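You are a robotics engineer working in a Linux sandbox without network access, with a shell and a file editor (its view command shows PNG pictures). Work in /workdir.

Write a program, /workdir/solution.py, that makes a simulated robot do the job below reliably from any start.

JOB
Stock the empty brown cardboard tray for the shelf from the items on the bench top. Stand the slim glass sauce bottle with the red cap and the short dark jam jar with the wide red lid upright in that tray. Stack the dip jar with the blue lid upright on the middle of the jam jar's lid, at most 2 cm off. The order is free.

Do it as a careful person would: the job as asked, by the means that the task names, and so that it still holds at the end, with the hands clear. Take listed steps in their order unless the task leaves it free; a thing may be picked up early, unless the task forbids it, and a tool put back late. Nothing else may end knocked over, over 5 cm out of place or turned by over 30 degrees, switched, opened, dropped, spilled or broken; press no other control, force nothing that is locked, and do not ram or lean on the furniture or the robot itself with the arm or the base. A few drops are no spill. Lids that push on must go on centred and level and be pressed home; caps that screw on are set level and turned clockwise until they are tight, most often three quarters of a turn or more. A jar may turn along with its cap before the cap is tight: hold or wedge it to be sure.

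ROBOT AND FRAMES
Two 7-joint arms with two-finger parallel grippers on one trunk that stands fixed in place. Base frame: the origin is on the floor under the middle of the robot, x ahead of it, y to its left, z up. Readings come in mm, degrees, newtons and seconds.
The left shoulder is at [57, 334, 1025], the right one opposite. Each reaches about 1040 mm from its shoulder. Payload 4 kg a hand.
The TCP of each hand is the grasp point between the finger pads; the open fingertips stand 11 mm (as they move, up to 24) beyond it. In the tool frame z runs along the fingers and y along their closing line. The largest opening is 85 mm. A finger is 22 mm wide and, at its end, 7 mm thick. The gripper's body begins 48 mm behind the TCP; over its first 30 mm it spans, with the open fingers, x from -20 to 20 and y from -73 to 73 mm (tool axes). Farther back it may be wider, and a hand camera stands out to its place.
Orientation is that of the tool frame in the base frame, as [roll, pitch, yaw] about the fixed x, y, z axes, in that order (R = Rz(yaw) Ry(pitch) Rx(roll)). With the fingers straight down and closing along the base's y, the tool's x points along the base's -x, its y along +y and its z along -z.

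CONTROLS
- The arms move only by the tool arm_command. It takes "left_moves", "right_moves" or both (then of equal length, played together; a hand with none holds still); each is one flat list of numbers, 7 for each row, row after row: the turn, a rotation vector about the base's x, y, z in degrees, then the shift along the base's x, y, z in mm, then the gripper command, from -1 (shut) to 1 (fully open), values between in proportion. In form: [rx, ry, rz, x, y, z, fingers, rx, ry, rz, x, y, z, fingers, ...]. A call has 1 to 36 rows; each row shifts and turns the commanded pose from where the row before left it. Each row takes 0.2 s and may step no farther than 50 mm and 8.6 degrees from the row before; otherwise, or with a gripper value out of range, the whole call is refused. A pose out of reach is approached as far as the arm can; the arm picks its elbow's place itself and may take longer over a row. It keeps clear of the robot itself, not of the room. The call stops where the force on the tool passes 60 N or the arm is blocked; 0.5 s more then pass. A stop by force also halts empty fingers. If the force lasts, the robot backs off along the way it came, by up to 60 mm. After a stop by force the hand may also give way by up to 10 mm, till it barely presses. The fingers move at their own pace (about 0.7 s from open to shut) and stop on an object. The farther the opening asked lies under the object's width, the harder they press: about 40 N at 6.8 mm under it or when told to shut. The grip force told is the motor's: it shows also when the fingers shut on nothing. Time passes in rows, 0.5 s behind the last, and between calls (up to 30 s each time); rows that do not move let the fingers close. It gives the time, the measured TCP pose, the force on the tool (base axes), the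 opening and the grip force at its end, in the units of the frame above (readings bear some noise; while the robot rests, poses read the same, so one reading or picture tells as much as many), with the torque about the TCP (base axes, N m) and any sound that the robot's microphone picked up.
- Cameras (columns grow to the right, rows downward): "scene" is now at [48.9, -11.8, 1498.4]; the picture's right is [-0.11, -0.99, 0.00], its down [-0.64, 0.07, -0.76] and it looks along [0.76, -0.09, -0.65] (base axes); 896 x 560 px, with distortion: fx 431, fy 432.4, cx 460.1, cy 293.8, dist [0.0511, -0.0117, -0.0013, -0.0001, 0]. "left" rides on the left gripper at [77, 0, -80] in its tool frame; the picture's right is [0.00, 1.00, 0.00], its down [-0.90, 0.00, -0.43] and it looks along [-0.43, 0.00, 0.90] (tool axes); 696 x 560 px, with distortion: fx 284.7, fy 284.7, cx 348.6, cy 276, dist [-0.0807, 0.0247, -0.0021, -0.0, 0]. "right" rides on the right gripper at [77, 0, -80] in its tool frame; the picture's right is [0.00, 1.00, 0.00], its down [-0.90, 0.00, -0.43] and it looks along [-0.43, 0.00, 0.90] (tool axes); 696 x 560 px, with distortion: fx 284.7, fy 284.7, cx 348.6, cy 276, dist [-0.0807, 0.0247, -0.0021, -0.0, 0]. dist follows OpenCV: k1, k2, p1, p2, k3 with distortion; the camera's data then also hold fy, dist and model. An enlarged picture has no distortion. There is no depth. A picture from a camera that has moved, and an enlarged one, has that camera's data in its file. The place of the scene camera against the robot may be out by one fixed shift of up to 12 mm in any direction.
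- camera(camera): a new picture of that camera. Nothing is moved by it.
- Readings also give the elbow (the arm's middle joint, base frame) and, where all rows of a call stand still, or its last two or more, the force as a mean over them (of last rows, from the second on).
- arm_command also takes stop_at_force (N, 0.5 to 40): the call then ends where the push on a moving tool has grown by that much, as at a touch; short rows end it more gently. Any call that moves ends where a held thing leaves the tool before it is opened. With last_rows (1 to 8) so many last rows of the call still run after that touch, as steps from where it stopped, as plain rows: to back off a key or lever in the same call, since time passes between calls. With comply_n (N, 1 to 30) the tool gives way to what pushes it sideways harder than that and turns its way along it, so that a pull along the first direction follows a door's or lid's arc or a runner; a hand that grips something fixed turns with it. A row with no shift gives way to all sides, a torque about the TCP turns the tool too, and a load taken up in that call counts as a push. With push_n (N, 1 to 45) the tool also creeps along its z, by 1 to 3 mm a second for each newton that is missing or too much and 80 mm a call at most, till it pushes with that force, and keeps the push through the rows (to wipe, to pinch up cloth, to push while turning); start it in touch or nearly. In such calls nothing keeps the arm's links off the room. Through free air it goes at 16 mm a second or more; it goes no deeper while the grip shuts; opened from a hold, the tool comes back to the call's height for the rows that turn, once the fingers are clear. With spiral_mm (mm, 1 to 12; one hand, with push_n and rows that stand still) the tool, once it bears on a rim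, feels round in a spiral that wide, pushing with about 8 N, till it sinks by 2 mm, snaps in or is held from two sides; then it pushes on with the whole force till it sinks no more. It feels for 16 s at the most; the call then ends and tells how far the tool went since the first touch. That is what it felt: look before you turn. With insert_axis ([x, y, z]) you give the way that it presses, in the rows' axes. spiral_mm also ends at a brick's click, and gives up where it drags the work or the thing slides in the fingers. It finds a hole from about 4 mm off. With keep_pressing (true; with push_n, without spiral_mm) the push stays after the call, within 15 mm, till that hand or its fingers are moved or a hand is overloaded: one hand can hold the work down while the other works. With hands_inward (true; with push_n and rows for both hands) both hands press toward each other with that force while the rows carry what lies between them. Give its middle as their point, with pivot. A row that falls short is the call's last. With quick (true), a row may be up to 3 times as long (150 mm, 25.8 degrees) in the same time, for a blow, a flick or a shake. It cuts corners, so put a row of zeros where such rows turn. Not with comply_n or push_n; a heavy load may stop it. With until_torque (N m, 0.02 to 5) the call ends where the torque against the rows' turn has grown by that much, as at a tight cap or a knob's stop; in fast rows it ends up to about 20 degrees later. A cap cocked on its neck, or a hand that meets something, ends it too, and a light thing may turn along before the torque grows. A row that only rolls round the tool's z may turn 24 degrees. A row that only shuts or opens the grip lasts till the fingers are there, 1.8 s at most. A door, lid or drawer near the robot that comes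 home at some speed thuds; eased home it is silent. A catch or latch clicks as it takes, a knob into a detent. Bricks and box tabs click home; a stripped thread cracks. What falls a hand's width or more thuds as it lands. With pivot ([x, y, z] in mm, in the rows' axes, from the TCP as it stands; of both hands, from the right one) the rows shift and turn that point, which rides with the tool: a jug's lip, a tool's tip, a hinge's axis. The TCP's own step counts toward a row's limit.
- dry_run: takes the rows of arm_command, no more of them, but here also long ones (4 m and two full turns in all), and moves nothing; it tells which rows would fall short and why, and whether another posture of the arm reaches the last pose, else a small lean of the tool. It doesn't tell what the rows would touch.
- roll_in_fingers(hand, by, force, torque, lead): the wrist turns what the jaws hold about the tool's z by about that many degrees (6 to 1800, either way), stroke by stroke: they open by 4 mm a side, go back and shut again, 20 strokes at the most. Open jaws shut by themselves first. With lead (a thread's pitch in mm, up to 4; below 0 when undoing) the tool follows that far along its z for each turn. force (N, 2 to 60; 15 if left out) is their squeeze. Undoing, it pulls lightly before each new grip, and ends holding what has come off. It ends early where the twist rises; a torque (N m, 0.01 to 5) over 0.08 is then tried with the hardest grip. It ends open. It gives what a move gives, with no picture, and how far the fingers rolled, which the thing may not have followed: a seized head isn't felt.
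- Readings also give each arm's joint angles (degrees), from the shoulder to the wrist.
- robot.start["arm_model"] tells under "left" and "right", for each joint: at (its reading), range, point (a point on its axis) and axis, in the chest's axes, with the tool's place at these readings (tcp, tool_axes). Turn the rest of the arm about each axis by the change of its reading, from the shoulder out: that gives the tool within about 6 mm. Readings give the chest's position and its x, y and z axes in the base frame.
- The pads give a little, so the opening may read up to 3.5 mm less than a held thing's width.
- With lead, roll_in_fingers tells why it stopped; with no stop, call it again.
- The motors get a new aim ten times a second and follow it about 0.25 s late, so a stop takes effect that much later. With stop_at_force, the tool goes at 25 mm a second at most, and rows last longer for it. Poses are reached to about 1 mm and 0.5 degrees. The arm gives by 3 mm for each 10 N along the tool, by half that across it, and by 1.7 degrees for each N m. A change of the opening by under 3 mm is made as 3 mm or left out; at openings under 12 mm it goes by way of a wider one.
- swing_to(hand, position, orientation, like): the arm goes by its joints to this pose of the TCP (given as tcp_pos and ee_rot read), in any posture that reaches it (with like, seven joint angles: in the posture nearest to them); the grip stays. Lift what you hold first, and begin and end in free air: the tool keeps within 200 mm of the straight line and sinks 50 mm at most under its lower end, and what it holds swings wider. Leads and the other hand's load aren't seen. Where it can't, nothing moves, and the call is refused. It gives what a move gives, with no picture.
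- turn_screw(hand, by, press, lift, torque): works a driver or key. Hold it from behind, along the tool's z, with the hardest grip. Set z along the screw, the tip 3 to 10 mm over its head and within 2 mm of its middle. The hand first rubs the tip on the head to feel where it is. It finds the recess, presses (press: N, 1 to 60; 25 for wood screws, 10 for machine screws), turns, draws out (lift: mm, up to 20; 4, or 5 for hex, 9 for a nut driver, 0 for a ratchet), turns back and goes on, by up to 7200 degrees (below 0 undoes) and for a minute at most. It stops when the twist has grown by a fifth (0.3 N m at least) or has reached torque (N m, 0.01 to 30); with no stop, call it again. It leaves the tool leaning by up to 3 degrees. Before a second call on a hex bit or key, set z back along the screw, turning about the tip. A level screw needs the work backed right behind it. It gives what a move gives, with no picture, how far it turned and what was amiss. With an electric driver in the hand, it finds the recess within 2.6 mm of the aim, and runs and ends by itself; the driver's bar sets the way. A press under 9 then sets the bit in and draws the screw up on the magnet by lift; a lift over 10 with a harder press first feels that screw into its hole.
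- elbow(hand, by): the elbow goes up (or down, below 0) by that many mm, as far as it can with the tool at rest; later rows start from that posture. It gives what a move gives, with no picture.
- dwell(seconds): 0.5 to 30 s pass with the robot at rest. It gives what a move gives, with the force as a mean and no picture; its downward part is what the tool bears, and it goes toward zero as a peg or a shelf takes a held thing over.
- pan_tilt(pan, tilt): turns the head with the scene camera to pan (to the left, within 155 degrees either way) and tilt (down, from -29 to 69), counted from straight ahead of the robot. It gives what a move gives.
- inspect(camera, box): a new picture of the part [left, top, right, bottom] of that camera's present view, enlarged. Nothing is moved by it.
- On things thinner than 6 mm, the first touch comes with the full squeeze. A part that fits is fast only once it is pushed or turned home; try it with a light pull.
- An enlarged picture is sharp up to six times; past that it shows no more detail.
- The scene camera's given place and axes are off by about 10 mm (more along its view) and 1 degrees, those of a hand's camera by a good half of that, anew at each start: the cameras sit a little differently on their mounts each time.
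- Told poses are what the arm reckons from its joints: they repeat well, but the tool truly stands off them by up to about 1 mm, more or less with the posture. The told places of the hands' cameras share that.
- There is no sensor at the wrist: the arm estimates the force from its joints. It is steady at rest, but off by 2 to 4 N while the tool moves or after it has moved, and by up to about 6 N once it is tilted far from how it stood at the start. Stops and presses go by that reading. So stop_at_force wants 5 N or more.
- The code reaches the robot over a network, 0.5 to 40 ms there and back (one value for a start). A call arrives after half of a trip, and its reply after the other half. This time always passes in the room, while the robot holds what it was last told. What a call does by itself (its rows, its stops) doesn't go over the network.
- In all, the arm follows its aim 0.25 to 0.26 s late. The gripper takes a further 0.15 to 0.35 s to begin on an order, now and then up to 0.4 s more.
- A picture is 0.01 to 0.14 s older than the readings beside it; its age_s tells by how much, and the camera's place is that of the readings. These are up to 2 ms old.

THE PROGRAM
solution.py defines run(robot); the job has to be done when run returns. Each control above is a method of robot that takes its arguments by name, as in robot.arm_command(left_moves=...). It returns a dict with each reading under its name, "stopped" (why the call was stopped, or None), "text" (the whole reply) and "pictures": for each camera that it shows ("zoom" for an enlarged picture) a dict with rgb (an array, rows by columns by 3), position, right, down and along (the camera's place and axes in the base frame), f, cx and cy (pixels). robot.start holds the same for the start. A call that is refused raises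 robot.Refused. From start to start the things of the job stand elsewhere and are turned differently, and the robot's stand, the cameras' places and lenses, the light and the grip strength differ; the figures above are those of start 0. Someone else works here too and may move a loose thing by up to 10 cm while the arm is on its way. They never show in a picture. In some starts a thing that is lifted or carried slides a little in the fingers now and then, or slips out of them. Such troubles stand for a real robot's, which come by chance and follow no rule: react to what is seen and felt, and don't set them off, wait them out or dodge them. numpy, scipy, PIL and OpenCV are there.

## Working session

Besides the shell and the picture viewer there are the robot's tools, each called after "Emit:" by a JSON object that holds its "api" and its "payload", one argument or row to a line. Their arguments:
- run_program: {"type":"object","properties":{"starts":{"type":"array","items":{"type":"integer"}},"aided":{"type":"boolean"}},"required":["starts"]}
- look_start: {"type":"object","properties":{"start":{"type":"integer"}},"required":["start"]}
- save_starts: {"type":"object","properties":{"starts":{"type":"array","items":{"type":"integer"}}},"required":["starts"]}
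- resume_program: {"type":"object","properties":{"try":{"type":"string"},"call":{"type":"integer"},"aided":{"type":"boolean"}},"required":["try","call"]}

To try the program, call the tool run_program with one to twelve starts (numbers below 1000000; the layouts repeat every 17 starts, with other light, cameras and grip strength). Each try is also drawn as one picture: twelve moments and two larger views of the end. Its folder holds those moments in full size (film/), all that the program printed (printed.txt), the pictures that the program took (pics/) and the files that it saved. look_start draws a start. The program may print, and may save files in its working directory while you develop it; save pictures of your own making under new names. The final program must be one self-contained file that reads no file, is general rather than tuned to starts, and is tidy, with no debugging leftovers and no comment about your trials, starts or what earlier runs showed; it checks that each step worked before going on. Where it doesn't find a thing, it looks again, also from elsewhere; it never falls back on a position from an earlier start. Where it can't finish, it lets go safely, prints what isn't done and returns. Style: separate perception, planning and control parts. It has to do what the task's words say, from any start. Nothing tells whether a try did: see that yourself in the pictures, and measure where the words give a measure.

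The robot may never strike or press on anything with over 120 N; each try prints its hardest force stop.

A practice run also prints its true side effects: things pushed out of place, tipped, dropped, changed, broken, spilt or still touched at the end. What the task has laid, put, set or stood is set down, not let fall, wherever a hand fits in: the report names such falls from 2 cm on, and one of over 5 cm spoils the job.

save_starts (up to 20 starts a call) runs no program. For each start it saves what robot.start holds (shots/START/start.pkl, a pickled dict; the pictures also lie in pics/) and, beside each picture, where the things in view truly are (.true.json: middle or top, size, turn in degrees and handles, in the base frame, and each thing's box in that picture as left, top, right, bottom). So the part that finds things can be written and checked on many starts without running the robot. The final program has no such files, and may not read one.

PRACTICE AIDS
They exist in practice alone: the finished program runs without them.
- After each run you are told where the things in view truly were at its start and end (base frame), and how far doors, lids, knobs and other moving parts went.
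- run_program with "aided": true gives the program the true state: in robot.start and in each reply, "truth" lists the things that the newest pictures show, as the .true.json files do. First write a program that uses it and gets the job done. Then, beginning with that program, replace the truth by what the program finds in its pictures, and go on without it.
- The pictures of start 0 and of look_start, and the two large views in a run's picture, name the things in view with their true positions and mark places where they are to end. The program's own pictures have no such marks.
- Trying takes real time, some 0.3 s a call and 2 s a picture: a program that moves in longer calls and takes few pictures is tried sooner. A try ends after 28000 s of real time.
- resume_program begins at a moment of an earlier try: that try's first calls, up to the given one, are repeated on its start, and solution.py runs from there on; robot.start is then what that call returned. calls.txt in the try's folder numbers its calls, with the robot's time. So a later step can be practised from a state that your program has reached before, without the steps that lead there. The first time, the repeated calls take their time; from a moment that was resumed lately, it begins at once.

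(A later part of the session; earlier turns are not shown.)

```bash
cd /workdir/dev && cat p3.py p4.py
```

```text
# ---------------------------------------------------------------- planning

SIDES = {"left": 1.0, "right": -1.0}
SHOULDER = np.array([57.0, 334.0, 1025.0])
UPPER_ARM, FOREARM, WRIST_TO_TCP = 421.0, 314.0, 310.0
WRIST_RANGE = (265.0, 722.0)
MOST_WRIST_BEND = 112.0
TRAVEL_Z = TRAY_FLOOR_Z + JAM.height + DIP.height + 72.0
BENCH_GAP = 26.0
CARRY_GAP = 16.0
HAND_CAMERA = np.array([77.0, 0.0, -80.0])
HAND_BALLS = np.array([  # middle in the tool's frame and radius: fingertips open and on a jar, palm, wrist, cameras
    [x, side * y, z, radius] for side in (1, -1) for x, y, z, radius in (
        (6, 46, 7, 5), (-6, 46, 7, 5), (6, 39, 10, 5), (-6, 39, 10, 5), (0, 50, -24, 14), (0, 52, -48, 22),
        (0, 42, -78, 28), (55, 25, -165, 30))
] + [[0, 0, -80, 32], [0, 0, -120, 45], [0, 0, -170, 50], [0, 0, -230, 50], [0, 0, -310, 55], [77, 0, -85, 25]], float)


def shoulder(hand):
    return SHOULDER * [1, SIDES[hand], 1]


def straight_heading(hand, point):
    return heading_of(point - shoulder(hand))


def to_wrist(hand, pose):
    return pose.position - WRIST_TO_TCP * pose.rotation.apply(UP) - shoulder(hand)


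def reach_left(hand, pose):
    """About how much farther out the tool could go, with the elbow up, before elbow or wrist is at its end."""
    line = to_wrist(hand, pose)
    distance = np.linalg.norm(line)
    droop = np.arccos(np.clip((distance ** 2 + FOREARM ** 2 - UPPER_ARM ** 2) / (2 * distance * FOREARM), -1, 1))
    pitch = np.arcsin(line[2] / distance) - droop
    bend = angle_between(direction(heading_of(line)) * np.cos(pitch) + UP * np.sin(pitch), pose.rotation.apply(UP))
    return min(WRIST_RANGE[1] - distance, 3 * (MOST_WRIST_BEND - bend))


def rest_pose(hand):
    """Clear of the work and of the head's view, with the hand's camera facing the middle of the bench."""
    return Pose.of([510, 420 * SIDES[hand], 1090], -25 * SIDES[hand], 40)


def lookout_poses(hand):
    return [Pose.of([x, y * SIDES[hand], 1090], heading * SIDES[hand], 35)
            for x, y, heading in ((620, 460, 10), (720, 300, 0), (620, 120, -20))]


def raised(hand, pose, z=TRAVEL_Z):
    """The pose at that height, drawn in toward the shoulder where it would be out of reach there."""
    pose = pose.at_height(z)
    for _ in range(4):
        short = 15 - reach_left(hand, pose)
        if short > 0:
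            pose = pose.shifted(-short * direction(straight_heading(hand, pose.position)))
    return pose


def turns_between(hand, start, end, shares):
    """Orientations on the way from one pose to another that never roll the wrist through its stop."""
    angles = []
    for pose in (start, end):
        centre = np.array([straight_heading(hand, pose.position), 0, 180])
        angles.append((pose.rotation.as_euler("ZYX", degrees=True) - centre + 180) % 360 - 180 + centre)
    return Rotation.from_euler("ZYX", angles[0] + np.outer(shares, angles[1] - angles[0]), degrees=True)


class Obstacles:
    """The tray and the items on the bench, but for the ignored products; each item is a row of upright columns."""

    def __init__(self, bench, *ignored):
        self.tray = bench.tray
        self.columns = np.array([[x, y, item.product.radius, z + item.bulge] for item in bench.others(*ignored)
                                 for x, y, z in item.spine] + [[0.0, 0.0, 0.0, 0.0]])

    def beside(self, points):
        return np.linalg.norm(points[:, None, :2] - self.columns[:, :2], axis=2) - self.columns[:, 2]

    def clearance(self, pose, hold=None):
        """The least distance from the hand, and from what it holds, to an item.

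        It is zero where the hand meets the bench or the tray, or would get a wall between its fingers.
        """
        balls, radii = pose.position + pose.rotation.apply(HAND_BALLS[:, :3]), HAND_BALLS[:, 3]
        off_wall = (self.tray.room(balls) + TRAY_WALL / 2) * np.sign(self.tray.room(pose.position))
        if (balls[:, 2] - radii < np.where(off_wall < radii + TRAY_WALL + 1, TRAY_RIM_Z, TRAY_FLOOR_Z)).any():
            return 0.0
        over = balls[:, 2:] - self.columns[:, 3]
        least = (np.hypot(np.maximum(self.beside(balls), 0), np.maximum(over, 0)) - radii[:, None]).min()
        if hold:
            item = hold.carried_to(pose)
            over = item.spine[:, 2:] - item.bulge - self.columns[:, 3]
            least = min(least, np.maximum(self.beside(item.spine) - item.product.radius, over + 15).min())
        return least


def tightness(hand, pose, obstacles, hold=None):
    """A cost that grows near the end of the arm's reach and near obstacles; infinite where it won't do."""
    reach = min(np.linalg.norm(to_wrist(hand, pose)) - WRIST_RANGE[0], reach_left(hand, pose))
    room = obstacles.clearance(pose, hold) if reach >= 0 else 0.0
    return np.inf if room < 3 else max(0, 30 - reach) + 3 * max(0, 35 - room)


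def descent_cost(hand, pose, obstacles):
    """The tightness of coming down to the pose from the travel height."""
    halfway = pose.shifted((raised(hand, pose).position - pose.position) / 2)
    return tightness(hand, pose, obstacles) + tightness(hand, halfway, obstacles)


def best_release(hand, hold, spot, tilt, obstacles):
    """The cost and the pose of the best heading at which the held item rests on the spot with that tilt.

    An item that is laid down gets its lid turned away from the far side, so that it can be stood up from there.
    """
    lean = np.degrees(np.arctan2(hold.axis[0], -hold.axis[2])) - tilt
    options = []
    for swivel in range(-75, 76, 15) if tilt == UPRIGHT else (-135, -120, -105, 105, 120, 135):
        pose = Pose.of(spot, straight_heading(hand, spot) + swivel, lean)
        pose = pose.shifted(spot - hold.carried_to(pose).base)
        options.append((0.4 * abs(swivel) + descent_cost(hand, pose, obstacles), pose))
    return min(options, key=lambda option: option[0])


def around(product, spot):
    """The products that don't count as obstacles where this one is set on that spot."""
    return (product, JAM) if spot[2] > TRAY_FLOOR_Z + JAM.height - 10 else (product,)


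@dataclass
class Grip:
    """How a hand takes an item: how deep, its lean from the item's axis, its turn about it, how far off the axis."""
    hand: str
    depth: float
    lean: float
    turn: float
    aside: float = 0.0
    above: float = 0.0

    def on(self, item):
        pose = Pose.of(item.at_depth(self.depth), heading_of(item.axis), self.lean - item.tilt)
        pose.rotation = Rotation.from_rotvec(item.axis * self.turn, degrees=True) * pose.rotation
        return pose.slid_to_height(pose.position[2] + self.above).shifted(self.aside * pose.closing_line)

    def width(self, product):
        return 2 * (product.lid_radius if self.depth < product.lid_height else product.radius) - 1


def grips(hand, item, tilt):
    """The ways to take an item that is to be set down with that tilt, each with a cost.

    A standing item is taken from above. A fallen one is taken across its body: from the lid's side
    to stand it up, from the foot's side to lay it elsewhere.
    """
    product, straight = item.product, straight_heading(hand, item.lid)
    stretch = 0.1 * gap(item.lid, shoulder(hand))
    if not item.fallen:
        for lean, swivel in itertools.product(range(20, 66, 5), range(-75, 76, 15)):
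            yield stretch + abs(lean - 28) + 0.4 * abs(swivel), Grip(hand, product.grip_depth, lean, straight + swivel)
        return
    if tilt == UPRIGHT:
        depth, best_lean, leans = product.shoulder_depth + 13, 68, range(50, 81, 10)
    else:
        depth, best_lean, leans = 0.7 * product.height, 110, range(92, 125, 8)
    slack = 39 - product.radius
    for lean, turn, aside, above in itertools.product(leans, range(-35, 36, 7), (0, -slack, slack), (0, 5)):
        grip = Grip(hand, depth, lean, turn, aside, above)
        if camera_can_watch(item.seen_from(grip.on(item))):
            yield stretch + abs(lean - best_lean) + abs(turn) + 3 * (abs(aside) + above), grip


def camera_can_watch(hold):
    """Whether the lid of a held item stays clear of the hand's camera and within its picture."""
    offset = hold.top - HAND_CAMERA
    return np.linalg.norm(offset) > hold.product.lid_radius + 28 and offset[0] < 0.3 * offset[2]


def plan_grip(bench, product, spot, tilt, hands):
    """The best grip on the product with which it can also be set on the spot with that tilt, or None."""
    item = bench.items[product]
    here, there = (Obstacles(bench, *around(product, place)) for place in (item.base, spot))

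    @cache
    def release_cost(hand, depth, lean):
        return best_release(hand, item.seen_from(Grip(hand, depth, lean, 0).on(item)), spot, tilt, there)[0]

    best_cost, best = np.inf, None
    for cost, grip in sorted((option for hand in hands for option in grips(hand, item, tilt)), key=lambda o: o[0]):
        if cost < best_cost:
            cost += descent_cost(grip.hand, grip.on(item), here)
        if cost < best_cost:
            cost += release_cost(grip.hand, grip.depth, grip.lean)
        if cost < best_cost:
            best_cost, best = cost, grip
    return best


def plan_release(bench, hand, hold, spot, tilt):
    cost, pose = best_release(hand, hold, spot, tilt, Obstacles(bench, *around(hold.product, spot)))
    if not np.isfinite(cost):
        raise Setback(f"the {hand} hand can't reach the place for the {hold.product.name}")
    return pose


def carry_height(bench, item, spot, back_x):
    """How high the item's underside travels: low over the bench, on ramps up to the tray and to the spot.

    Clutter may lie behind back_x, so there it goes as high as over the tray.
    """
    margin = item.product.radius + 20
    off_tray = min(-bench.tray.room(item.spine).max() - margin, back_x - item.base[0])
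    off_spot = gap(item.base, spot) - margin - JAM.radius
    return max(BENCH_Z + BENCH_GAP, TRAY_RIM_Z + CARRY_GAP - max(0, off_tray), spot[2] + CARRY_GAP - max(0, off_spot))


def plan_route(bench, hand, hold, start, release):
    """Poses, up to 25 mm apart, that carry the held item over the bench, round the others, to above its place."""
    obstacles = Obstacles(bench, hold.product)
    origin, spot = hold.carried_to(start).base, hold.carried_to(release).base
    back_x = max(origin[0], spot[0]) + 50
    line = release.position - start.position
    across = direction(heading_of(line) + 90)
    turn = np.degrees((release.rotation * start.rotation.inv()).magnitude())
    options = []
    for extra, offset, share in itertools.product((0, 90, 185), range(-160, 161, 20), (0.5, 0.25, 0.75)):
        via = start.position + share * line + offset * across
        length = gap(start.position, via) + gap(via, release.position)
        options.append((length + 2 * extra, extra, via, gap(start.position, via) / max(length, 1e-6), length))
    best_cost, best = np.inf, None
    for cost, extra, via, knee, length in sorted(options, key=lambda option: option[0]):
        route, worst = [], 0.0
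        shares = np.linspace(0, 1, 2 + int(max(length / 25, turn / 8)))
        for share, rotation in zip(shares, turns_between(hand, start, release, shares)):
            if cost + worst >= best_cost:
                break
            place = [np.interp(share, (0, knee, 1), values) for values in zip(start.position, via, release.position)]
            pose = Pose(np.array(place), rotation)
            item = hold.carried_to(pose)
            bottom_z = max(BENCH_Z + BENCH_GAP + extra, carry_height(bench, item, spot, back_x))
            route.append(pose.shifted(UP * (bottom_z - item.bottom_z)))
            if share > 0:
                overhang = max(0.0, bench.edge_x + hold.product.radius - item.base[0])
                worst = max(worst, 3 * tightness(hand, route[-1], obstacles, hold) + 5 * overhang)
        if cost + worst < best_cost:
            best_cost, best = cost + worst, route
    if best is None:
        raise Setback(f"no clear way for the {hold.product.name}")
    return best


def next_leg(route, hold, start):
    """The part of the route up to the next look: the lift, the low stretch, or all that is left."""
    if route[0].position[2] > start.position[2] + 15:
        return route[:1]
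    low = list(itertools.takewhile(lambda pose: hold.carried_to(pose).bottom_z < BENCH_Z + BENCH_GAP + 1, route))
    return low if len(low) > 3 else route


def crowding(places, items, wanted):
    """For each place, by how much the nearest item is closer than wanted."""
    distances = [np.linalg.norm(places[:, :2] - point[:2], axis=1) for item in items for point in item.spine]
    return wanted - np.min([np.full(len(places), wanted), *distances], axis=0)


def tray_spot(bench, product, origin):
    """Where the product is to stand: the bottle in the far corner on its side, the jam jar near the middle."""
    tray = bench.tray
    span = np.arange(-90.0, 91.0, 5.0)
    places = tray.centre + np.array(list(itertools.product(span, span))) @ tray.axes
    places = places[tray.room(places) > product.radius + 24]
    aside = np.sign(origin[1] - tray.centre[1])
    wish = tray.centre + (np.array([120, 120 * aside, 0]) if product is BOTTLE else 0)
    cost = (np.linalg.norm(places - wish, axis=1) + 3 * crowding(places, bench.others(product), 150)
            + 10 * np.maximum(0, bench.edge_x + 70 - places[:, 0]))
    return places[cost.argmin()]


def free_spot(bench, product, origin, tilt=UPRIGHT):
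    """A free place, on the bench top or in the tray, as near to the origin as can be."""
    extent = product.radius if tilt == UPRIGHT else product.height / 2 + 15
    span = np.arange(-240.0, 241.0, 10.0)
    places = np.array([[origin[0] + dx, origin[1] + dy, 0.0] for dx in span for dy in span])
    cost = (np.linalg.norm(places[:, :2] - origin[:2], axis=1)
            + 5 * crowding(places, bench.others(product), extent + 75)
            + 10 * np.maximum(0, bench.edge_x + extent + 15 - places[:, 0])
            + 10 * np.maximum(0, extent + 25 - np.abs(bench.tray.room(places)))
            + 2 * np.maximum(0, places[:, 0] - origin[0]))
    place = places[cost.argmin()]
    return place + UP * bench.tray.support_z(place)


def turning_spot(bench, product, origin):
    """A place near the bench's front edge on which a fallen product can be laid the other way round."""
    return free_spot(bench, product, np.array([bench.edge_x + 80, origin[1], 0.0]), LYING)


def goal_spot(bench, product, origin):
    if product is not DIP:
        return tray_spot(bench, product, origin)
    if JAM not in bench.items or not in_tray(bench, bench.items[JAM]):
        raise Setback("the jam jar no longer stands in the tray")
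    return bench.items[JAM].top


def in_tray(bench, item):
    return item.tilt < 5 and item.foot[2] < TRAY_RIM_Z and bench.tray.room(item.foot) > item.product.radius - 8


# ---------------------------------------------------------------- control

OPEN, SHUT = 1.0, -1.0
ROWS_PER_CALL = 36
ELBOW_UP = [0, 15, 0, 105, 0, 25, 0]


class Arm:
    """One arm: turns poses into rows and checks that each move got there."""

    def __init__(self, robot, hand):
        self.robot, self.hand = robot, hand
        self.readings = robot.start
        self.fingers = OPEN

    @property
    def pose(self):
        return Pose(np.array(self.readings[f"{self.hand}_tcp_pos"], float),
                    Rotation.from_euler("xyz", self.readings[f"{self.hand}_ee_rot"], degrees=True))

    @property
    def width(self):
        return self.readings[f"{self.hand}_gripper_width"]

    @property
    def still_row(self):
        return [0, 0, 0, 0, 0, 0, self.fingers]

    def rows_through(self, poses, step):
        rows = []
        for start, end in itertools.pairwise([self.pose, *poses]):
            shift = end.position - start.position
            for count in itertools.count(int(np.ceil(np.linalg.norm(shift) / step)) or 1):
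                rotations = turns_between(self.hand, start, end, np.linspace(0, 1, count + 1))
                turns = (rotations[1:] * rotations[:-1].inv()).as_rotvec(degrees=True)
                if np.linalg.norm(turns, axis=1).max() < 8:
                    break
            rows += [[*turn, *(shift / count), self.fingers] for turn in turns]
        return rows

    def play(self, rows, **options):
        """Run the rows; True where a call was stopped before its end."""
        for first in range(0, len(rows), ROWS_PER_CALL):
            moves = [float(value) for row in rows[first:first + ROWS_PER_CALL] for value in row]
            try:
                self.readings = self.robot.arm_command(**{f"{self.hand}_moves": moves}, **options)
            except self.robot.Refused as refusal:
                raise Setback(f"a move of the {self.hand} arm was refused: {refusal}") from refusal
            if self.readings["stopped"]:
                return True
        return False

    def is_at(self, pose, within=6.0):
        """Whether the tool is within so many mm and degrees of the pose."""
        turn = np.degrees((pose.rotation * self.pose.rotation.inv()).magnitude())
        return max(np.linalg.norm(pose.position - self.pose.position), turn) < within

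    def try_move(self, *poses, step=45.0):
        """Go through the poses and come to rest, so that the next picture is true; True where it got there."""
        return not self.play(self.rows_through(poses, step) + [self.still_row]) and self.is_at(poses[-1])

    def move(self, *poses, step=45.0):
        if not self.try_move(*poses, step=step):
            raise Setback(f"the {self.hand} arm stopped short: {self.readings['stopped'] or 'out of reach'}")

    def roll(self, pose, start, end):
        """Roll about the tool's own axis, between two angles counted from the pose."""
        self.move(*(pose.rolled(angle) for angle in np.linspace(start, end, 1 + int(abs(end - start) / 7.5))[1:]))

    def feel(self, pose, step, force):
        """Go slowly toward the pose; True where something was touched on the way."""
        return self.play(self.rows_through([pose], step), stop_at_force=force)

    def set_fingers(self, fingers):
        self.fingers = fingers
        for _ in range(3):
            if not self.play([self.still_row]) and (fingers == SHUT or self.width > 82):
                return
        raise Setback(f"the {self.hand} fingers don't move as told")

    def swing(self, pose):
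        try:
            self.readings = self.robot.swing_to(
                hand=self.hand, position=pose.position.tolist(),
                orientation=pose.rotation.as_euler("xyz", degrees=True).tolist(), like=ELBOW_UP)
        except self.robot.Refused as refusal:
            raise Setback(f"the {self.hand} arm can't swing there: {refusal}") from refusal

    def rise(self):
        if self.pose.position[2] < TRAVEL_Z - 10:
            clear = raised(self.hand, self.pose, min(self.pose.position[2] + 70, TRAVEL_Z))
            self.try_move(clear, raised(self.hand, self.pose), step=30.0)

    def rest(self):
        """Go up and back to the rest pose: by the joints from afar, or where a straight move doesn't get there."""
        pose = rest_pose(self.hand)
        if not self.is_at(pose):
            self.rise()
            if self.readings is self.robot.start or not self.try_move(pose):
                self.swing(pose)
```

```bash
cd /workdir/dev && cat p5.py
```

```text
# ---------------------------------------------------------------- the job

MAX_TRANSFERS = 20
MAX_FAILURES = 6
HOVER_GAP = 40.0
STACK_TOLERANCE = 12.0


class Transfer:
    """One product taken up from where it is and stood on its place, with a look at each stage."""

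    def __init__(self, eyes, arms, product, goal):
        self.eyes, self.bench, self.arms = eyes, eyes.bench, arms
        self.product, self.goal = product, goal
        self.choose_spot = self.tilt = self.origin = self.grip = self.arm = None
        self.hold = self.first_hold = self.first_fit = self.last_fit = None

    def run(self):
        self.approach()
        self.take()
        try:
            self.deliver()
        except Setback:
            self.give_up()
            raise

    def locate(self):
        """Look round; returns the product and whether the hand's own camera sees it."""
        suspects = [self.product] if self.bench.items[self.product].fallen else []
        sightings = self.eyes.update(self.eyes.look_round(), suspects=suspects).get(self.product)
        if not sightings:
            raise Setback(f"the {self.product.name} is no longer in sight")
        under_hand = any(s.view.camera == self.arm.hand and s.match > 0.55 for s in sightings)
        return self.bench.items[self.product], under_hand

    def plan(self, hands):
        """Choose the grip; returns the item that it was chosen for.

        A fallen item that can't be stood up from where it lies is first laid down nearer and turned.
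        """
        item = self.bench.items[self.product]
        hands = [hand for hand in hands if hand in self.eyes.calibrated or not item.fallen]
        ways = [(self.goal, UPRIGHT), (free_spot, UPRIGHT), (turning_spot, LYING)]
        for self.choose_spot, self.tilt in ways if item.fallen else ways[:1]:
            spot = self.choose_spot(self.bench, self.product, item.base)
            self.grip = plan_grip(self.bench, self.product, spot, self.tilt, hands)
            if self.grip:
                return item
        raise Setback(f"no hand can take the {self.product.name} to its place")

    def calibrate_hand(self):
        """Roll the hand over the product, so that its camera's mount shows in the pictures."""
        arm, hand = self.arm, self.arm.hand
        views = [self.eyes.look(hand)]
        self.eyes.update(views)
        lid = self.bench.items[self.product].lid
        z = 90 + max(item.top_z for item in self.bench.items.values() if gap(item.lid, lid) < 250)
        pose = raised(hand, Pose(lid, arm.pose.rotation), z)
        arm.move(raised(hand, pose, max(z, TRAVEL_Z)), pose)
        for start, end in itertools.pairwise((0, -60, 60, 0)):
            arm.roll(pose, start, end)
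            views.append(self.eyes.look(hand))
        if not self.eyes.calibrate(views, self.product):
            raise Setback(f"the {hand} camera's pictures of the {self.product.name} don't agree")
        self.eyes.calibrated.add(hand)

    def approach(self):
        """Bring the open fingers down on both sides of the product, following it if it is moved."""
        planned = self.plan(self.arms)
        hand = self.grip.hand
        self.arm = arm = self.arms[hand]
        arm.move(raised(hand, self.grip.on(planned)))
        if hand not in self.eyes.calibrated:
            self.calibrate_hand()
        for _ in range(8):
            item, under_hand = self.locate()
            obstacles = Obstacles(self.bench, *around(self.product, item.base))
            if gap(item.foot, planned.foot) > 15 or np.isinf(descent_cost(hand, self.grip.on(item), obstacles)):
                planned = self.plan([hand])
            grasp = self.grip.on(item)
            hover = raised(hand, grasp.slid_to_height(item.top_z + HOVER_GAP), item.top_z + HOVER_GAP)
            if not arm.is_at(hover, 3.5):
                if not arm.is_at(raised(hand, hover, arm.pose.position[2]), 20):
                    arm.rise()
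                    arm.move(raised(hand, hover))
                arm.move(hover, step=30)
            elif under_hand:
                arm.feel(grasp, step=5, force=9)
                if arm.is_at(grasp, 4) and self.is_between_fingers(self.locate()[0]):
                    return
                arm.move(hover, step=20)
        raise Setback(f"the fingers didn't get round the {self.product.name}")

    def is_between_fingers(self, item):
        miss = self.arm.pose.rotation.inv().apply(item.at_depth(self.grip.depth) - self.arm.pose.position)
        return (np.abs(miss) < [11, 46 - self.product.radius, 12]).all()

    def take(self):
        arm, product = self.arm, self.product
        item = self.bench.items.pop(product)
        self.origin = item.base
        arm.set_fingers(SHUT)
        hold = item.seen_from(arm.pose).centred()
        fitted, match = fit_held(self.eyes.look(arm.hand), hold, arm.pose)
        if abs(arm.width - self.grip.width(product)) > 4.5 or match < 0.5:
            raise Setback(f"the fingers shut to {arm.width:.0f} mm, not on the {product.name}")
        leaning = product is not BOTTLE and item.fallen and item.tilt < 70
        misjudged = leaning and match > 0.7 and angle_between(fitted.axis, hold.axis) > 10
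        self.hold = self.first_hold = fitted.centred() if misjudged else hold
        self.first_fit = self.last_fit = fitted

    def check_hold(self, view):
        """See that the product is still in the fingers, and how far it has slid or turned there."""
        if self.arm.width < 2 * self.product.lid_radius - 12:
            self.hold = None
            raise Setback(f"the {self.product.name} slipped out of the fingers")
        fitted, match = fit_held(view, self.last_fit, self.arm.pose)
        if match < 0.35:
            raise Setback(f"the {self.product.name} doesn't show in the fingers")
        self.last_fit = fitted
        self.hold = hold_after_slide(self.first_hold, self.first_fit, fitted)

    def look_round(self):
        views = self.eyes.look_round()
        self.check_hold(next(view for view in views if view.camera == self.arm.hand))
        self.eyes.update(views, self.hold.carried_to(self.arm.pose))

    def deliver(self):
        """Carry the product in legs, looking after each, and set it down."""
        arm, spot, misses = self.arm, None, 0
        for _ in range(16):
            wanted = self.choose_spot(self.bench, self.product, self.origin)
            if spot is None or np.linalg.norm(wanted - spot) > (2 if wanted[2] > TRAY_RIM_Z else 12):
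                spot = wanted
            release = plan_release(self.bench, arm.hand, self.hold, spot, self.tilt)
            above = release.at_height(arm.pose.position[2])
            if above.position[2] > release.position[2] + 8 and arm.is_at(above, 4):
                if self.set_down(release, spot):
                    return
                misses += 1
                if misses == 3:
                    break
                arm.move(arm.pose.at_height(above.position[2]), step=20)
            else:
                route = plan_route(self.bench, arm.hand, self.hold, arm.pose, release)
                arm.move(*next_leg(route, self.hold, arm.pose), step=35)
            self.look_round()
        raise Setback(f"the {self.product.name} couldn't be set down on its place")

    def set_down(self, release, spot):
        """Lower until the touch; let go only where the product then rests on the spot as it should."""
        arm = self.arm
        touched = (arm.feel(release.shifted(UP * 10), step=5, force=8)
                   or arm.feel(release.shifted(UP * -9), step=2, force=6))
        self.check_hold(self.eyes.look(arm.hand))
        item = self.hold.carried_to(arm.pose)
        off_spot = abs(item.bottom_z - spot[2]) > 7 or gap(item.base, spot) > 9
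        if not touched or off_spot or abs(item.tilt - self.tilt) > 5:
            return False
        arm.set_fingers(OPEN)
        self.hold = None
        rested = item if item.fallen else Item.resting(self.product, item.foot, spot[2])
        self.bench.items[self.product] = replace(rested, doubt=3.0)
        self.back_off(item)
        self.eyes.update([self.eyes.look(arm.hand)])
        return True

    def back_off(self, item):
        """Draw the open fingers away from the item: backward where it reaches up to the hand, then up."""
        pose = self.arm.pose
        if self.grip.lean > 45:
            pose = pose.shifted(pose.rotation.apply(UP * -25))
        self.arm.move(pose, raised(self.arm.hand, pose, item.top_z + HOVER_GAP + 10), step=20)

    def give_up(self):
        """Set what is still held on the nearest free place, or at least lower it onto what is under it."""
        try:
            if self.hold:
                self.arm.set_fingers(SHUT)
                self.look_round()
                self.origin = self.hold.carried_to(self.arm.pose).base
                self.choose_spot = partial(free_spot, tilt=self.tilt)
                self.deliver()
        except Setback:
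            if self.hold:
                drop = self.hold.carried_to(self.arm.pose).bottom_z - BENCH_Z
                self.arm.feel(self.arm.pose.shifted(UP * -(drop + 5)), step=4, force=8)


class Job:
    """Looks at the bench, does the next transfer that is still wanted, and looks again."""

    def __init__(self, robot):
        self.robot = robot
        self.eyes = Eyes(robot)
        self.bench = self.eyes.bench
        self.arms = {hand: Arm(robot, hand) for hand in SIDES}
        self.set_by_hand = set()
        self.seen = {}

    def withdraw(self):
        for arm in self.arms.values():
            if arm.fingers != OPEN or arm.width < 82:
                arm.set_fingers(OPEN)
        for arm in self.arms.values():
            arm.rest()

    def uncovered(self):
        return [product for product in PRODUCTS if product is not JAM or not self.stacked()]

    def missing(self):
        return [product for product in self.uncovered() if product not in self.seen]

    def survey(self):
        """Look from the rest poses, and from elsewhere for whatever doesn't show."""
        self.withdraw()
        views = self.eyes.look_round()
        self.seen = self.eyes.update(views, suspects=self.uncovered())
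        if self.eyes.calibrate(views) and self.eyes.calibrated:
            self.eyes.calibrated.add("scene")
        for hand, arm in self.arms.items():
            for pose in lookout_poses(hand):
                if self.missing() or self.bench.tray is None:
                    arm.move(pose)
                    self.seen.update(self.eyes.update(self.eyes.look_round(), suspects=self.missing()))
            arm.rest()
        for product in self.missing():
            self.bench.items.pop(product, None)
        if self.bench.tray and self.bench.edge_x is None:
            self.bench.edge_x = find_edge(views) or self.bench.tray.centre[0] - TRAY_HALF[1]

    def stacked(self):
        """Whether the dip jar is seen on top of the jam jar."""
        items = self.bench.items
        return (DIP in self.seen and JAM in items and items[DIP].bottom_z > TRAY_RIM_Z
                and gap(items[DIP].lid, items[JAM].lid) < 2 * JAM.lid_radius)

    def stack_offset(self):
        """How far the dip jar is off the jam jar's middle, by views that show both where there are any."""
        offsets = [dip.item.lid - jam.item.lid for dip in self.seen[DIP] for jam in self.seen.get(JAM, [])
                   if dip.view is jam.view]
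        offsets.append(self.bench.items[DIP].lid - self.bench.items[JAM].lid)
        return gap(np.median(offsets, axis=0), UP)

    def done(self, product):
        if product not in self.set_by_hand or product not in self.bench.items:
            return False
        if product is DIP:
            return self.done(JAM) and self.stacked() and self.stack_offset() < STACK_TOLERANCE
        return in_tray(self.bench, self.bench.items[product])

    def next_steps(self):
        """The transfers that could come next, best first, as a product and how to choose its spot."""
        if self.bench.tray is None:
            return []
        wanted = [product for product in PRODUCTS if product in self.bench.items and not self.done(product)]
        steps = []
        for product in wanted:
            if product is JAM and self.stacked():
                steps.append((DIP, free_spot))
            elif product is not DIP or self.done(JAM):
                steps.append((product, goal_spot))
        return steps

    def run(self):
        self.robot.pan_tilt(pan=0, tilt=48)
        failures = dict.fromkeys(PRODUCTS, 0)
        for _ in range(MAX_TRANSFERS):
            try:
                self.survey()
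                steps = [step for step in self.next_steps() if failures[step[0]] < MAX_FAILURES]
                if not steps:
                    return
                product, goal = min(steps, key=lambda step: failures[step[0]] // 2)
                self.set_by_hand.discard(product)
                failures[product] += 1
                Transfer(self.eyes, self.arms, product, goal).run()
                failures[product] -= 1
                self.set_by_hand.add(product)
            except Setback as setback:
                print(f"Looking again: {setback}.")
        self.survey()

    def report(self):
        wanted = {BOTTLE: "upright in the tray", JAM: "upright in the tray", DIP: "stacked on the jam jar in the tray"}
        undone = [f"the {product.name} is not {wanted[product]}" for product in PRODUCTS if not self.done(product)]
        if undone:
            print("Not done: " + "; ".join(undone) + ".")
        else:
            print("Done: the bottle and the jam jar stand in the tray, and the dip jar stands on the jam jar, "
                  f"{self.stack_offset():.0f} mm off its middle.")


def run(robot):
    job = Job(robot)
    try:
        job.run()
    except Setback as setback:
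        print(f"Stopping: {setback}.")
    job.report()
```

```bash
cd /workdir/dev && cat p2.py
```

```text
# ---------------------------------------------------------------- perception

SEARCH_X = np.arange(400.0, 1000.0, 4.0)
SEARCH_Y = np.arange(-720.0, 820.0, 4.0)
CELL = 4.0
MOUNT_SPREAD = {"scene": np.array([9, 9, 13, 0.8, 0.8, 0.8]),
                "left": np.array([4.5, 4.5, 9, 0.4, 0.4, 0.4]),
                "right": np.array([4.5, 4.5, 9, 0.4, 0.4, 0.4])}


class View:
    """One picture, undistorted and white-balanced, with its camera's place, which is known to within slack."""

    def __init__(self, camera, picture, mount, slack):
        self.camera = camera
        self.slack = slack
        self.focus = np.array([picture["f"], picture.get("fy", picture["f"])])
        self.middle = np.array([picture["cx"], picture["cy"]])
        self.told_position = np.array(picture["position"], float)
        self.told_axes = Rotation.from_matrix(np.array([picture[k] for k in ("right", "down", "along")]).T)
        lens = np.diag([*self.focus, 1.0])
        lens[:2, 2] = self.middle
        self.rgb = cv2.undistort(np.ascontiguousarray(picture["rgb"]), lens,
                                 np.array(picture.get("dist", np.zeros(5)), float))
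        self.size = np.array(self.rgb.shape[1::-1])
        self.place(mount)

    def place(self, mount):
        """Apply a correction of the camera's mount: a shift and a turn in the camera's own axes."""
        self.position = self.told_position + self.told_axes.apply(mount[:3])
        self.axes = (self.told_axes * Rotation.from_rotvec(mount[3:], degrees=True)).as_matrix()

    def project(self, points):
        local = (points - self.position) @ self.axes
        return self.middle + self.focus * local[..., :2] / np.maximum(local[..., 2:], 1.0)

    def range_to(self, point):
        return float(np.linalg.norm(point - self.position))

    def shows(self, pixels, border=3):
        return ((pixels >= border) & (pixels < self.size - border)).all(axis=-1)

    @cached_property
    def colours(self):
        """How red, blue and brown each pixel is, from 0 to 1."""
        rgb = cv2.GaussianBlur(self.rgb.astype(np.float32), (0, 0), 0.7)
        sample = rgb[::4, ::4].reshape(-1, 3)
        bright = sample.max(axis=1)
        grey = sample[(np.ptp(sample, axis=1) < 0.3 * bright + 1) & (bright < 250)]
        white = np.median(grey[grey.sum(axis=1) >= np.percentile(grey.sum(axis=1), 70)], axis=0)
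        r, g, b = np.moveaxis(rgb * (160 / np.maximum(white, 1)), 2, 0)
        maps = {"red": (r - g - np.abs(g - b)) / (r + g + 30) / 0.4,
                "blue": (b - g - 2 * np.abs(g - r)) / (b + g + 30) / 0.45,
                "brown": (r - b - 3 * np.abs(g - b - 0.55 * (r - b))) / (r + b + 20) / 0.2}
        return {name: np.clip(strength, 0, 1).astype(np.float32) for name, strength in maps.items()}

    def sample(self, colour, pixels):
        return cv2.remap(self.colours[colour], np.clip(pixels, -9, 9999).astype(np.float32), None, cv2.INTER_LINEAR)

    def from_above(self, colour, z):
        """The colour's strength on the level plane at height z, over the search grid."""
        x, y = np.meshgrid(SEARCH_X, SEARCH_Y, indexing="ij")
        return self.sample(colour, self.project(np.dstack([x, y, np.full_like(x, z)])))


class Outline:
    """Points round the outline of a convex shape in a view, each with the colour edge found near it."""
    POINTS = 64

    def __init__(self, view, colour, corners, reach):
        self.view = view
        pixels = view.project(corners)
        hull = cv2.convexHull(pixels.astype(np.float32), returnPoints=False).ravel()
        following = np.roll(hull, -1)
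        sides = pixels[following] - pixels[hull]
        lengths = np.linalg.norm(sides, axis=1) + 1e-9
        along = (np.arange(self.POINTS) + 0.5) / self.POINTS * lengths.sum()
        side = np.searchsorted(np.cumsum(lengths), along)
        self.first, self.second = hull[side], following[side]
        self.share = 1 - ((np.cumsum(lengths)[side] - along) / lengths[side])[:, None]
        self.normals = sides[side, ::-1] * [1, -1] / lengths[side, None]
        points = self.points(corners)
        offsets = np.arange(-reach - 2, reach + 2.1, 0.25)
        profile = view.sample(colour, points[:, None] + offsets[:, None] * self.normals[:, None])
        total = np.cumsum(np.pad(profile, ((0, 0), (1, 0))), axis=1)
        inside, outside = (total[:, 8:-9] - total[:, :-17]) / 8, (total[:, 17:] - total[:, 9:-8]) / 8
        steps = (inside - outside) * (outside < 0.45)
        offsets = offsets[8:-8]
        best = np.argmax(steps * (1 - 0.3 * np.abs(offsets) / reach), axis=1)
        self.edges = points + offsets[best, None] * self.normals
        self.in_view = view.shows(self.edges)
        self.found = self.in_view & (steps[np.arange(self.POINTS), best] > 0.2)

    def points(self, corners):
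        pixels = self.view.project(corners)
        return pixels[self.first] * (1 - self.share) + pixels[self.second] * self.share

    def misses(self, corners):
        return ((self.points(corners) - self.edges) * self.normals).sum(axis=1)[self.found]


def fit_outline(views, colour, shape, start, spread, reaches):
    """Adjust a shape's parameters until its outline lies on the colour's edges in the views.

    Returns the parameters and, for each view, the share of the outline that is matched.
    """
    values = start = np.array(start, float)
    for reach in reaches:
        outlines = [Outline(view, colour, shape(values), reach) for view in views]

        def misses(trial):
            corners = shape(trial)
            return np.concatenate([outline.misses(corners) for outline in outlines] + [(trial - start) / spread])

        values = least_squares(misses, values, loss="cauchy", f_scale=max(0.8, reach / 4), max_nfev=12).x
    corners = shape(values)
    tolerances = [1.0 + 0.008 * min(np.ptp(view.project(corners), axis=0).max(), 250) for view in views]
    return values, np.array([(np.abs(outline.misses(corners)) < tolerance).sum() / Outline.POINTS
                             for outline, tolerance in zip(outlines, tolerances)])


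def lid_corners(item):
    return np.vstack([item.rim(depth, item.product.lid_radius) for depth in (0, item.product.lid_height)])


def tray_corners(values):
    tray = Tray(np.array([values[0], values[1], 0.0]), values[2])
    ring = tray.centre + np.array([[1, 1], [1, -1], [-1, -1], [-1, 1]]) * TRAY_HALF @ tray.axes
    return np.vstack([ring + UP * BENCH_Z, ring + UP * TRAY_RIM_Z])


def peaks(score, least, count, apart):
    """The places of the highest separate maxima of a map over the search grid."""
    score, found = score.copy(), []
    while len(found) < count and score.max() > least:
        i, j = np.unravel_index(score.argmax(), score.shape)
        found.append(np.array([SEARCH_X[i], SEARCH_Y[j], 0.0]))
        cv2.circle(score, (int(j), int(i)), int(apart / CELL), -1.0, -1)
    return found


def contrast(strength, inside, around):
    """Mean strength inside a template, less that around it, with the template at each place."""
    return cv2.filter2D(strength, -1, inside / inside.sum() - around / around.sum(), borderType=cv2.BORDER_CONSTANT)


def lid_seeds(view, product, z):
    """Places where a patch of about the lid's size and colour shows, if it is at height z."""
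    span = np.arange(-16, 17) * CELL
    radius = np.hypot(*np.meshgrid(span, span)) / product.lid_radius
    score = contrast(view.from_above(product.colour, z), radius < 1, (radius > 1.4) & (radius < 2))
    return peaks(score, 0.25, 3, 2 * product.lid_radius)


@dataclass
class Sighting:
    """A lid found in one view: its middle in the picture, its range by its size, and the outline's match."""
    view: View
    item: Item
    pixel: np.ndarray
    range: float
    match: float


def sighting_doubt(view, lid, match):
    return view.slack * (0.1 + view.range_to(lid) / 1000) / match ** 2


def sight_standing(view, start):
    """Fit the lid of a standing item near a guess; None where no lid of that size is there."""
    if not view.shows(view.project(start.lid), border=0):
        return None
    corners = lid_corners(start) - start.lid
    distance = view.range_to(start.lid)
    radius = view.focus[0] * start.product.lid_radius / distance
    reach = float(np.clip(0.4 * radius, 4, 24))
    size_slack = min(view.slack / distance, 0.2) + 1.0 / radius
    (dx, dy, growth), (match,) = fit_outline(
        [view], start.product.colour, lambda v: start.lid + [v[0], v[1], 0.0] + corners * (1 + v[2]),
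        [0, 0, 0], np.array([30, 30, size_slack / 2]), (reach, reach / 2, 3))
    if match < 0.4 or abs(growth) > size_slack:
        return None
    lid = start.lid + [dx, dy, 0.0]
    item = Item(start.product, lid, UP, sighting_doubt(view, lid, match))
    return Sighting(view, item, view.project(lid), view.range_to(lid) / (1 + growth), match)


def sight_candidates(view, product, support_z, last):
    """All that looks like the product standing in a view; support_z gives the surface's height at a place."""
    seeds = lid_seeds(view, product, Item.resting(product, UP, support_z(UP)).lid[2])
    if last is not None and all(gap(seed, last.lid) > 4 for seed in seeds):
        seeds.append(last.lid)
    sightings = [sight_standing(view, Item.resting(product, seed, support_z(seed))) for seed in seeds]
    return [sighting for sighting in sightings if sighting]


class Patch:
    """The part of a view round a lid, at a fixed scale, in which a drawn item is compared with what is seen."""
    CELL = 2.0

    def __init__(self, view, product, lid):
        half = int((product.height + 50) / self.CELL)
        cells = np.dstack(np.meshgrid(np.arange(2 * half), np.arange(2 * half)))
        self.view = view
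        self.scale = view.range_to(lid) / view.focus[0] / self.CELL
        self.corner = view.project(lid) - half / self.scale
        pixels = (self.corner + cells / self.scale).astype(np.float32)
        smooth = cv2.GaussianBlur(view.rgb, (0, 0), 0.8 / self.scale)
        shade = np.log(cv2.remap(smooth, pixels, None, cv2.INTER_LINEAR, borderMode=cv2.BORDER_REPLICATE) + 12.0)
        edges = cv2.morphologyEx(shade, cv2.MORPH_GRADIENT, np.ones((3, 3))).max(axis=2)
        busy = cv2.morphologyEx(np.clip((edges - 0.1) / 0.15, 0, 1), cv2.MORPH_CLOSE, np.ones((11, 11)))
        self.busy = (busy * (1 - view.sample("brown", pixels))).astype(np.float32)
        near = np.linalg.norm(cells - half, axis=2) * self.CELL < 2 * product.lid_radius + 20
        self.colour = view.sample(product.colour, pixels) * near

    def draw(self, item, radius, *depths):
        """The silhouette of a cylinder round the item's axis, from 0 to 1."""
        cells = (self.view.project(np.vstack([item.rim(depth, radius) for depth in depths])) - self.corner) * self.scale
        hull = cv2.convexHull(np.clip(16 * cells, -9999, 9999).astype(np.int32))
        return cv2.fillConvexPoly(np.zeros(self.busy.shape, np.uint8), hull, 255, cv2.LINE_AA, 4) / np.float32(255)

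    def match(self, item):
        """How well the lid covers its colour, and how far the labelled body stands out from the plain ground."""
        product = item.product
        lid = self.draw(item, product.lid_radius - 1.5, 0, product.lid_height - 1)
        body = self.draw(item, product.radius, product.shoulder_depth + 12, product.height)
        ground = self.draw(item, product.radius + 14, product.shoulder_depth, product.height + 14)
        ground *= (1 - body) * (1 - lid)
        if item.axis @ (self.view.position - item.lid) < 0:
            lid *= 1 - body
        overlap = np.vdot(lid, self.colour) / (np.linalg.norm(lid) * np.linalg.norm(self.colour) + 1)
        inside, outside = (np.vdot(mask, self.busy) / (mask.sum() + 1) for mask in (body, ground))
        return overlap * (0.6 + 0.5 * inside - 0.25 * outside)


def fallen_seeds(view, product, edge_x):
    """Where the lid of the lying product would be, for each patch of its colour that is of about its size."""
    coloured = (view.colours[product.colour] > 0.35).astype(np.uint8)
    _, _, boxes, middles = cv2.connectedComponentsWithStats(coloured)
    rays = np.c_[(middles - view.middle) / view.focus, np.ones(len(middles))] @ view.axes.T
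    depths = (BENCH_Z + product.radius - view.position[2]) / np.minimum(rays[:, 2], -0.1)
    seeds = view.position + depths[:, None] * rays
    pixel = depths / view.focus[0] / (2 * product.lid_radius)
    length, area = boxes[:, 2:4].max(axis=1) * pixel, boxes[:, 4] * pixel ** 2
    on_bench = ((seeds[:, :2] > [edge_x, SEARCH_Y[0]]) & (seeds[:, :2] < [SEARCH_X[-1], SEARCH_Y[-1]])).all(axis=1)
    return seeds[on_bench & (length > 0.5) & (length < 2.6) & (area > 0.06)]


def sight_fallen(view, product, seed, support_z, last):
    """The lying or leaning item that best explains a patch of the lid's colour; lying flat is the likelier."""
    patch = Patch(view, product, seed)
    ray = (seed - view.position) / (seed[2] - view.position[2])

    def item_at(values):
        dx, dy, heading, tilt = values
        item = Item.resting(product, seed, BENCH_Z, heading, tilt)
        item.lid[2] += support_z(item.foot) - BENCH_Z
        item.lid[:2] += ray[:2] * (item.lid[2] - seed[2]) + [dx, dy]
        return item

    def misfit(values):
        return 0.05 * min(abs(values[3] - LYING) / 8, 1) - patch.match(item_at(values))

    starts = sorted(itertools.product([0], [0], range(0, 360, 20), (LYING, 60, 25)), key=misfit)[:2]
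    if last and last.fallen:
        starts.append((0, 0, heading_of(last.axis), last.tilt))
    steps = np.vstack([np.zeros(4), np.diag([8, 8, 15, -12])])
    fits = [minimize(misfit, start, method="Nelder-Mead", options={"initial_simplex": start + steps, "maxfev": 120})
            for start in starts]
    best = min(fits, key=lambda fit: fit.fun)
    item, match = item_at(best.x), max(-best.fun, 0.1)
    item.doubt = sighting_doubt(view, item.lid, match)
    return Sighting(view, item, view.project(item.lid), view.range_to(item.lid), match)


def agree(a, b):
    """Whether two estimates of an item can be the same place."""
    return np.linalg.norm(a.lid - b.lid) < min(10 + 2 * (a.doubt + b.doubt), 80)


def best_group(sightings, last):
    """The most convincing sightings that agree on a place, one a view at the most, and their score."""
    sightings = sorted(sightings, key=lambda s: s.match)
    scored = []
    for anchor in sightings:
        group = list({s.view: s for s in sightings if agree(s.item, anchor.item)}.values())
        scored.append((group, evidence(group) + 0.5 * bool(last and agree(anchor.item, last))))
    return max(scored, key=lambda pair: pair[1], default=([], 0.0))


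def covers(item, sighting):
    """Whether the sighting lies on that item's lid."""
    view = sighting.view
    radius = view.focus[0] * item.product.lid_radius / view.range_to(item.lid)
    same_colour = item.product.colour == sighting.item.product.colour
    return same_colour and np.linalg.norm(view.project(item.lid) - sighting.pixel) < 0.8 * radius


def evidence(sightings):
    return sum(sighting.match ** 2 for sighting in sightings)


def merge(sightings):
    weights = np.array([sighting.item.doubt ** -2.0 for sighting in sightings])
    lid = np.average([sighting.item.lid for sighting in sightings], axis=0, weights=weights ** 2)
    return replace(sightings[weights.argmax()].item, lid=lid)


def find_tray(views, last=None):
    """The tray as the views show it, or None."""
    span = np.arange(-56, 57) * CELL
    cells = np.dstack([*np.meshgrid(span, span, indexing="ij"), np.zeros((len(span),) * 2)])
    strength = np.max([view.from_above("brown", (BENCH_Z + TRAY_RIM_Z) / 2) for view in views], axis=0)
    ranked = []
    for heading in range(0, 180, 10):
        room = Tray(np.zeros(3), heading).room(cells)
        score = contrast(strength, room > 0, (room < -25) & (room > -50))
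        ranked += [(score.max(), (*place[:2], heading)) for place in peaks(score, 0.2, 1, CELL)]
    starts = [start for _, start in sorted(ranked, reverse=True)[:2]]
    if last is not None:
        starts.append((*last.centre[:2], last.heading))
    best, best_evidence = None, 0.4
    for start in starts:
        fits = [fit_outline([view], "brown", tray_corners, start, np.array([40, 40, 10]), (24, 16, 8, 4))
                for view in views]
        matches = np.array([match for _, (match,) in fits])
        if (matches ** 2).sum() > best_evidence:
            x, y, heading = np.average([values for values, _ in fits], axis=0,
                                       weights=matches ** 4 / [view.slack ** 2 for view in views])
            best, best_evidence = Tray(np.array([x, y, TRAY_FLOOR_Z]), heading), (matches ** 2).sum()
    return best


def find_edge(views):
    """How far ahead the bench's red front edge runs, or None."""
    profile = np.mean([view.from_above("red", BENCH_Z).mean(axis=1) for view in views], axis=0)
    return float(SEARCH_X[profile.argmax()]) + 10 if profile.max() > 0.1 else None


def fit_held(view, hold, pose):
    """The held item in the tool's frame and the match, allowing for a slide and a turn about the closing line."""
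    def hold_at(values):
        turn = Rotation.from_euler("y", values[3], degrees=True)
        return Item(hold.product, hold.lid + values[:3], turn.apply(hold.axis))

    fits = [fit_outline([view], hold.product.colour, lambda v: lid_corners(hold_at(v).carried_to(pose)),
                        [*(-drop * hold.axis), 0], np.array([12, 10, 12, 8]), (24, 12, 6, 3)) for drop in (0, 15)]
    values, (match,) = max(fits, key=lambda fit: fit[1][0])
    return hold_at(values), match


def hold_after_slide(first_hold, first_fit, fit):
    """The first hold, changed by as much as the fits differ.

    A lid's outline tells little of its tilt, so a turn counts only as far as the lid's shift bears it out.
    What hangs by its cap stays plumb.
    """
    slide = (fit.lid - first_fit.lid) * [1, 0, 1]
    distance, lever = np.linalg.norm(slide), np.linalg.norm(first_hold.lid)
    most = distance / lever if distance > 1.5 and lever > 15 else 0.0
    turn = np.clip(np.arcsin(np.cross(first_fit.axis, fit.axis)[1]), -most, most)
    return Item(fit.product, first_hold.lid + slide, Rotation.from_euler("y", turn).apply(first_hold.axis))


def solve_mounts(landmarks, mounts):
    """The mount corrections that make the sightings of each landmark agree, and the worst miss in pixels."""
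    cameras = list(mounts)
    spread = np.concatenate([MOUNT_SPREAD[camera] for camera in cameras])
    views = {sighting.view for sightings in landmarks for sighting in sightings}

    def misses(values):
        for view in views:
            view.place(values[6 * cameras.index(view.camera):][:6])
        found = [0.6 * values[:len(spread)] / spread]
        for sightings, place in zip(landmarks, values[len(spread):].reshape(-1, 2)):
            for s in sightings:
                lid = np.array([*place, s.item.lid[2]])
                radius = s.view.focus[0] * s.item.product.lid_radius / s.range
                found += [s.view.project(lid) - s.pixel, [radius * (s.view.range_to(lid) / s.range - 1)]]
        return np.concatenate(found)

    start = np.concatenate([mounts[camera] for camera in cameras] + [merge(s).lid[:2] for s in landmarks])
    solved = least_squares(misses, start, loss="soft_l1", f_scale=2.0, max_nfev=40).x
    worst = np.abs(misses(solved)[len(spread):]).max()
    return {camera: solved[6 * i:6 * i + 6] for i, camera in enumerate(cameras)}, worst


class Eyes:
    """Takes the pictures, calibrates the cameras on the lids that they see, and keeps the bench up to date."""

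    def __init__(self, robot):
        self.robot = robot
        self.bench = Bench()
        self.mounts = {camera: np.zeros(6) for camera in MOUNT_SPREAD}
        self.calibrated = set()
        self.landmarks = []

    def look(self, camera):
        picture = self.robot.camera(camera=camera)["pictures"][camera]
        slack = 7.0 if camera in self.calibrated else 28.0
        return View(camera, picture, self.mounts[camera], slack * (1.6 if camera == "scene" else 1.0))

    def look_round(self):
        return [self.look(camera) for camera in self.mounts]

    def sight(self, views, held=None):
        """The sightings of each product that stands on the bench, in the tray or on the jam jar.

        The clearest product is taken first, so that no lid is counted as two things.
        """
        bench = self.bench
        ground = bench.tray.support_z if bench.tray else lambda place: BENCH_Z
        pools = {}
        for product in PRODUCTS:
            if held and product is held.product:
                continue
            supports = [ground, lambda place: ground(place) + JAM.height] if product is DIP else [ground]
            pools[product] = [s for view in views for support in supports
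                              for s in sight_candidates(view, product, support, bench.items.get(product))
                              if not (held and covers(held, s))]
        seen = {}
        while any(pools.values()):
            groups = {product: best_group(pool, bench.items.get(product)) for product, pool in pools.items()}
            product = max(groups, key=lambda p: groups[p][1])
            seen[product] = taken = groups[product][0]
            pools = {p: [s for s in pool if not any(t.view is s.view and covers(t.item, s) for t in taken)]
                     for p, pool in pools.items() if p is not product}
        return seen

    def sight_fallen(self, views, product, standing):
        """The sightings of the product fallen over, leaving out the lids of the others."""
        bench = self.bench
        last = bench.items.get(product)
        others = bench.others(product, *standing) + [merge(s) for p, s in standing.items() if p is not product]
        pool = [sight_fallen(view, product, seed, bench.tray.support_z, last)
                for view in views for seed in fallen_seeds(view, product, bench.edge_x)]
        return best_group([s for s in pool if s.match > 0.65 and s.item.fallen
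                           and not any(covers(other, s) for other in others)], last)[0]

    def update(self, views, held=None, suspects=()):
        """Bring the bench up to date from the views; returns the sightings of each product that was seen.

        Suspects that don't plainly stand are looked for as fallen; other fallen items stay as they were.
        """
        bench = self.bench
        bench.tray = find_tray(views, bench.tray) or bench.tray
        standing, seen = self.sight(views, held), {}
        for product in PRODUCTS:
            sightings, old = standing.get(product, []), bench.items.get(product)
            if product in suspects and bench.edge_x and not any(s.match > 0.88 for s in sightings):
                sightings = max(sightings, self.sight_fallen(views, product, standing), key=evidence)
            if not sightings or (old and old.fallen and product not in suspects):
                continue
            new = merge(sightings)
            if evidence(sightings) < 0.7 and not (old and agree(new, old)):
                continue
            moved = old is None or np.linalg.norm(new.lid - old.lid) > 2 * new.doubt + old.doubt
            if moved or new.doubt < 1.2 * old.doubt:
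                bench.items[product] = new
            seen[product] = sightings
        return seen

    def calibrate(self, views, product=None):
        """Refine the mounts on views of a bench that stood still; False where they don't agree.

        A product that is named has to show in all of the views but one.
        """
        clear = {p: [s for s in sightings if s.match > 0.75] for p, sightings in self.sight(views).items()}
        fresh = [sightings for sightings in clear.values() if len(sightings) > 1]
        if not fresh or (product and len(clear.get(product, [])) < len(views) - 1):
            return False
        mounts, worst = solve_mounts(self.landmarks + fresh, self.mounts)
        if worst < 3.5:
            self.landmarks += fresh
            self.mounts = mounts
        for view in views:
            view.place(self.mounts[view.camera])
        return worst < 3.5
```

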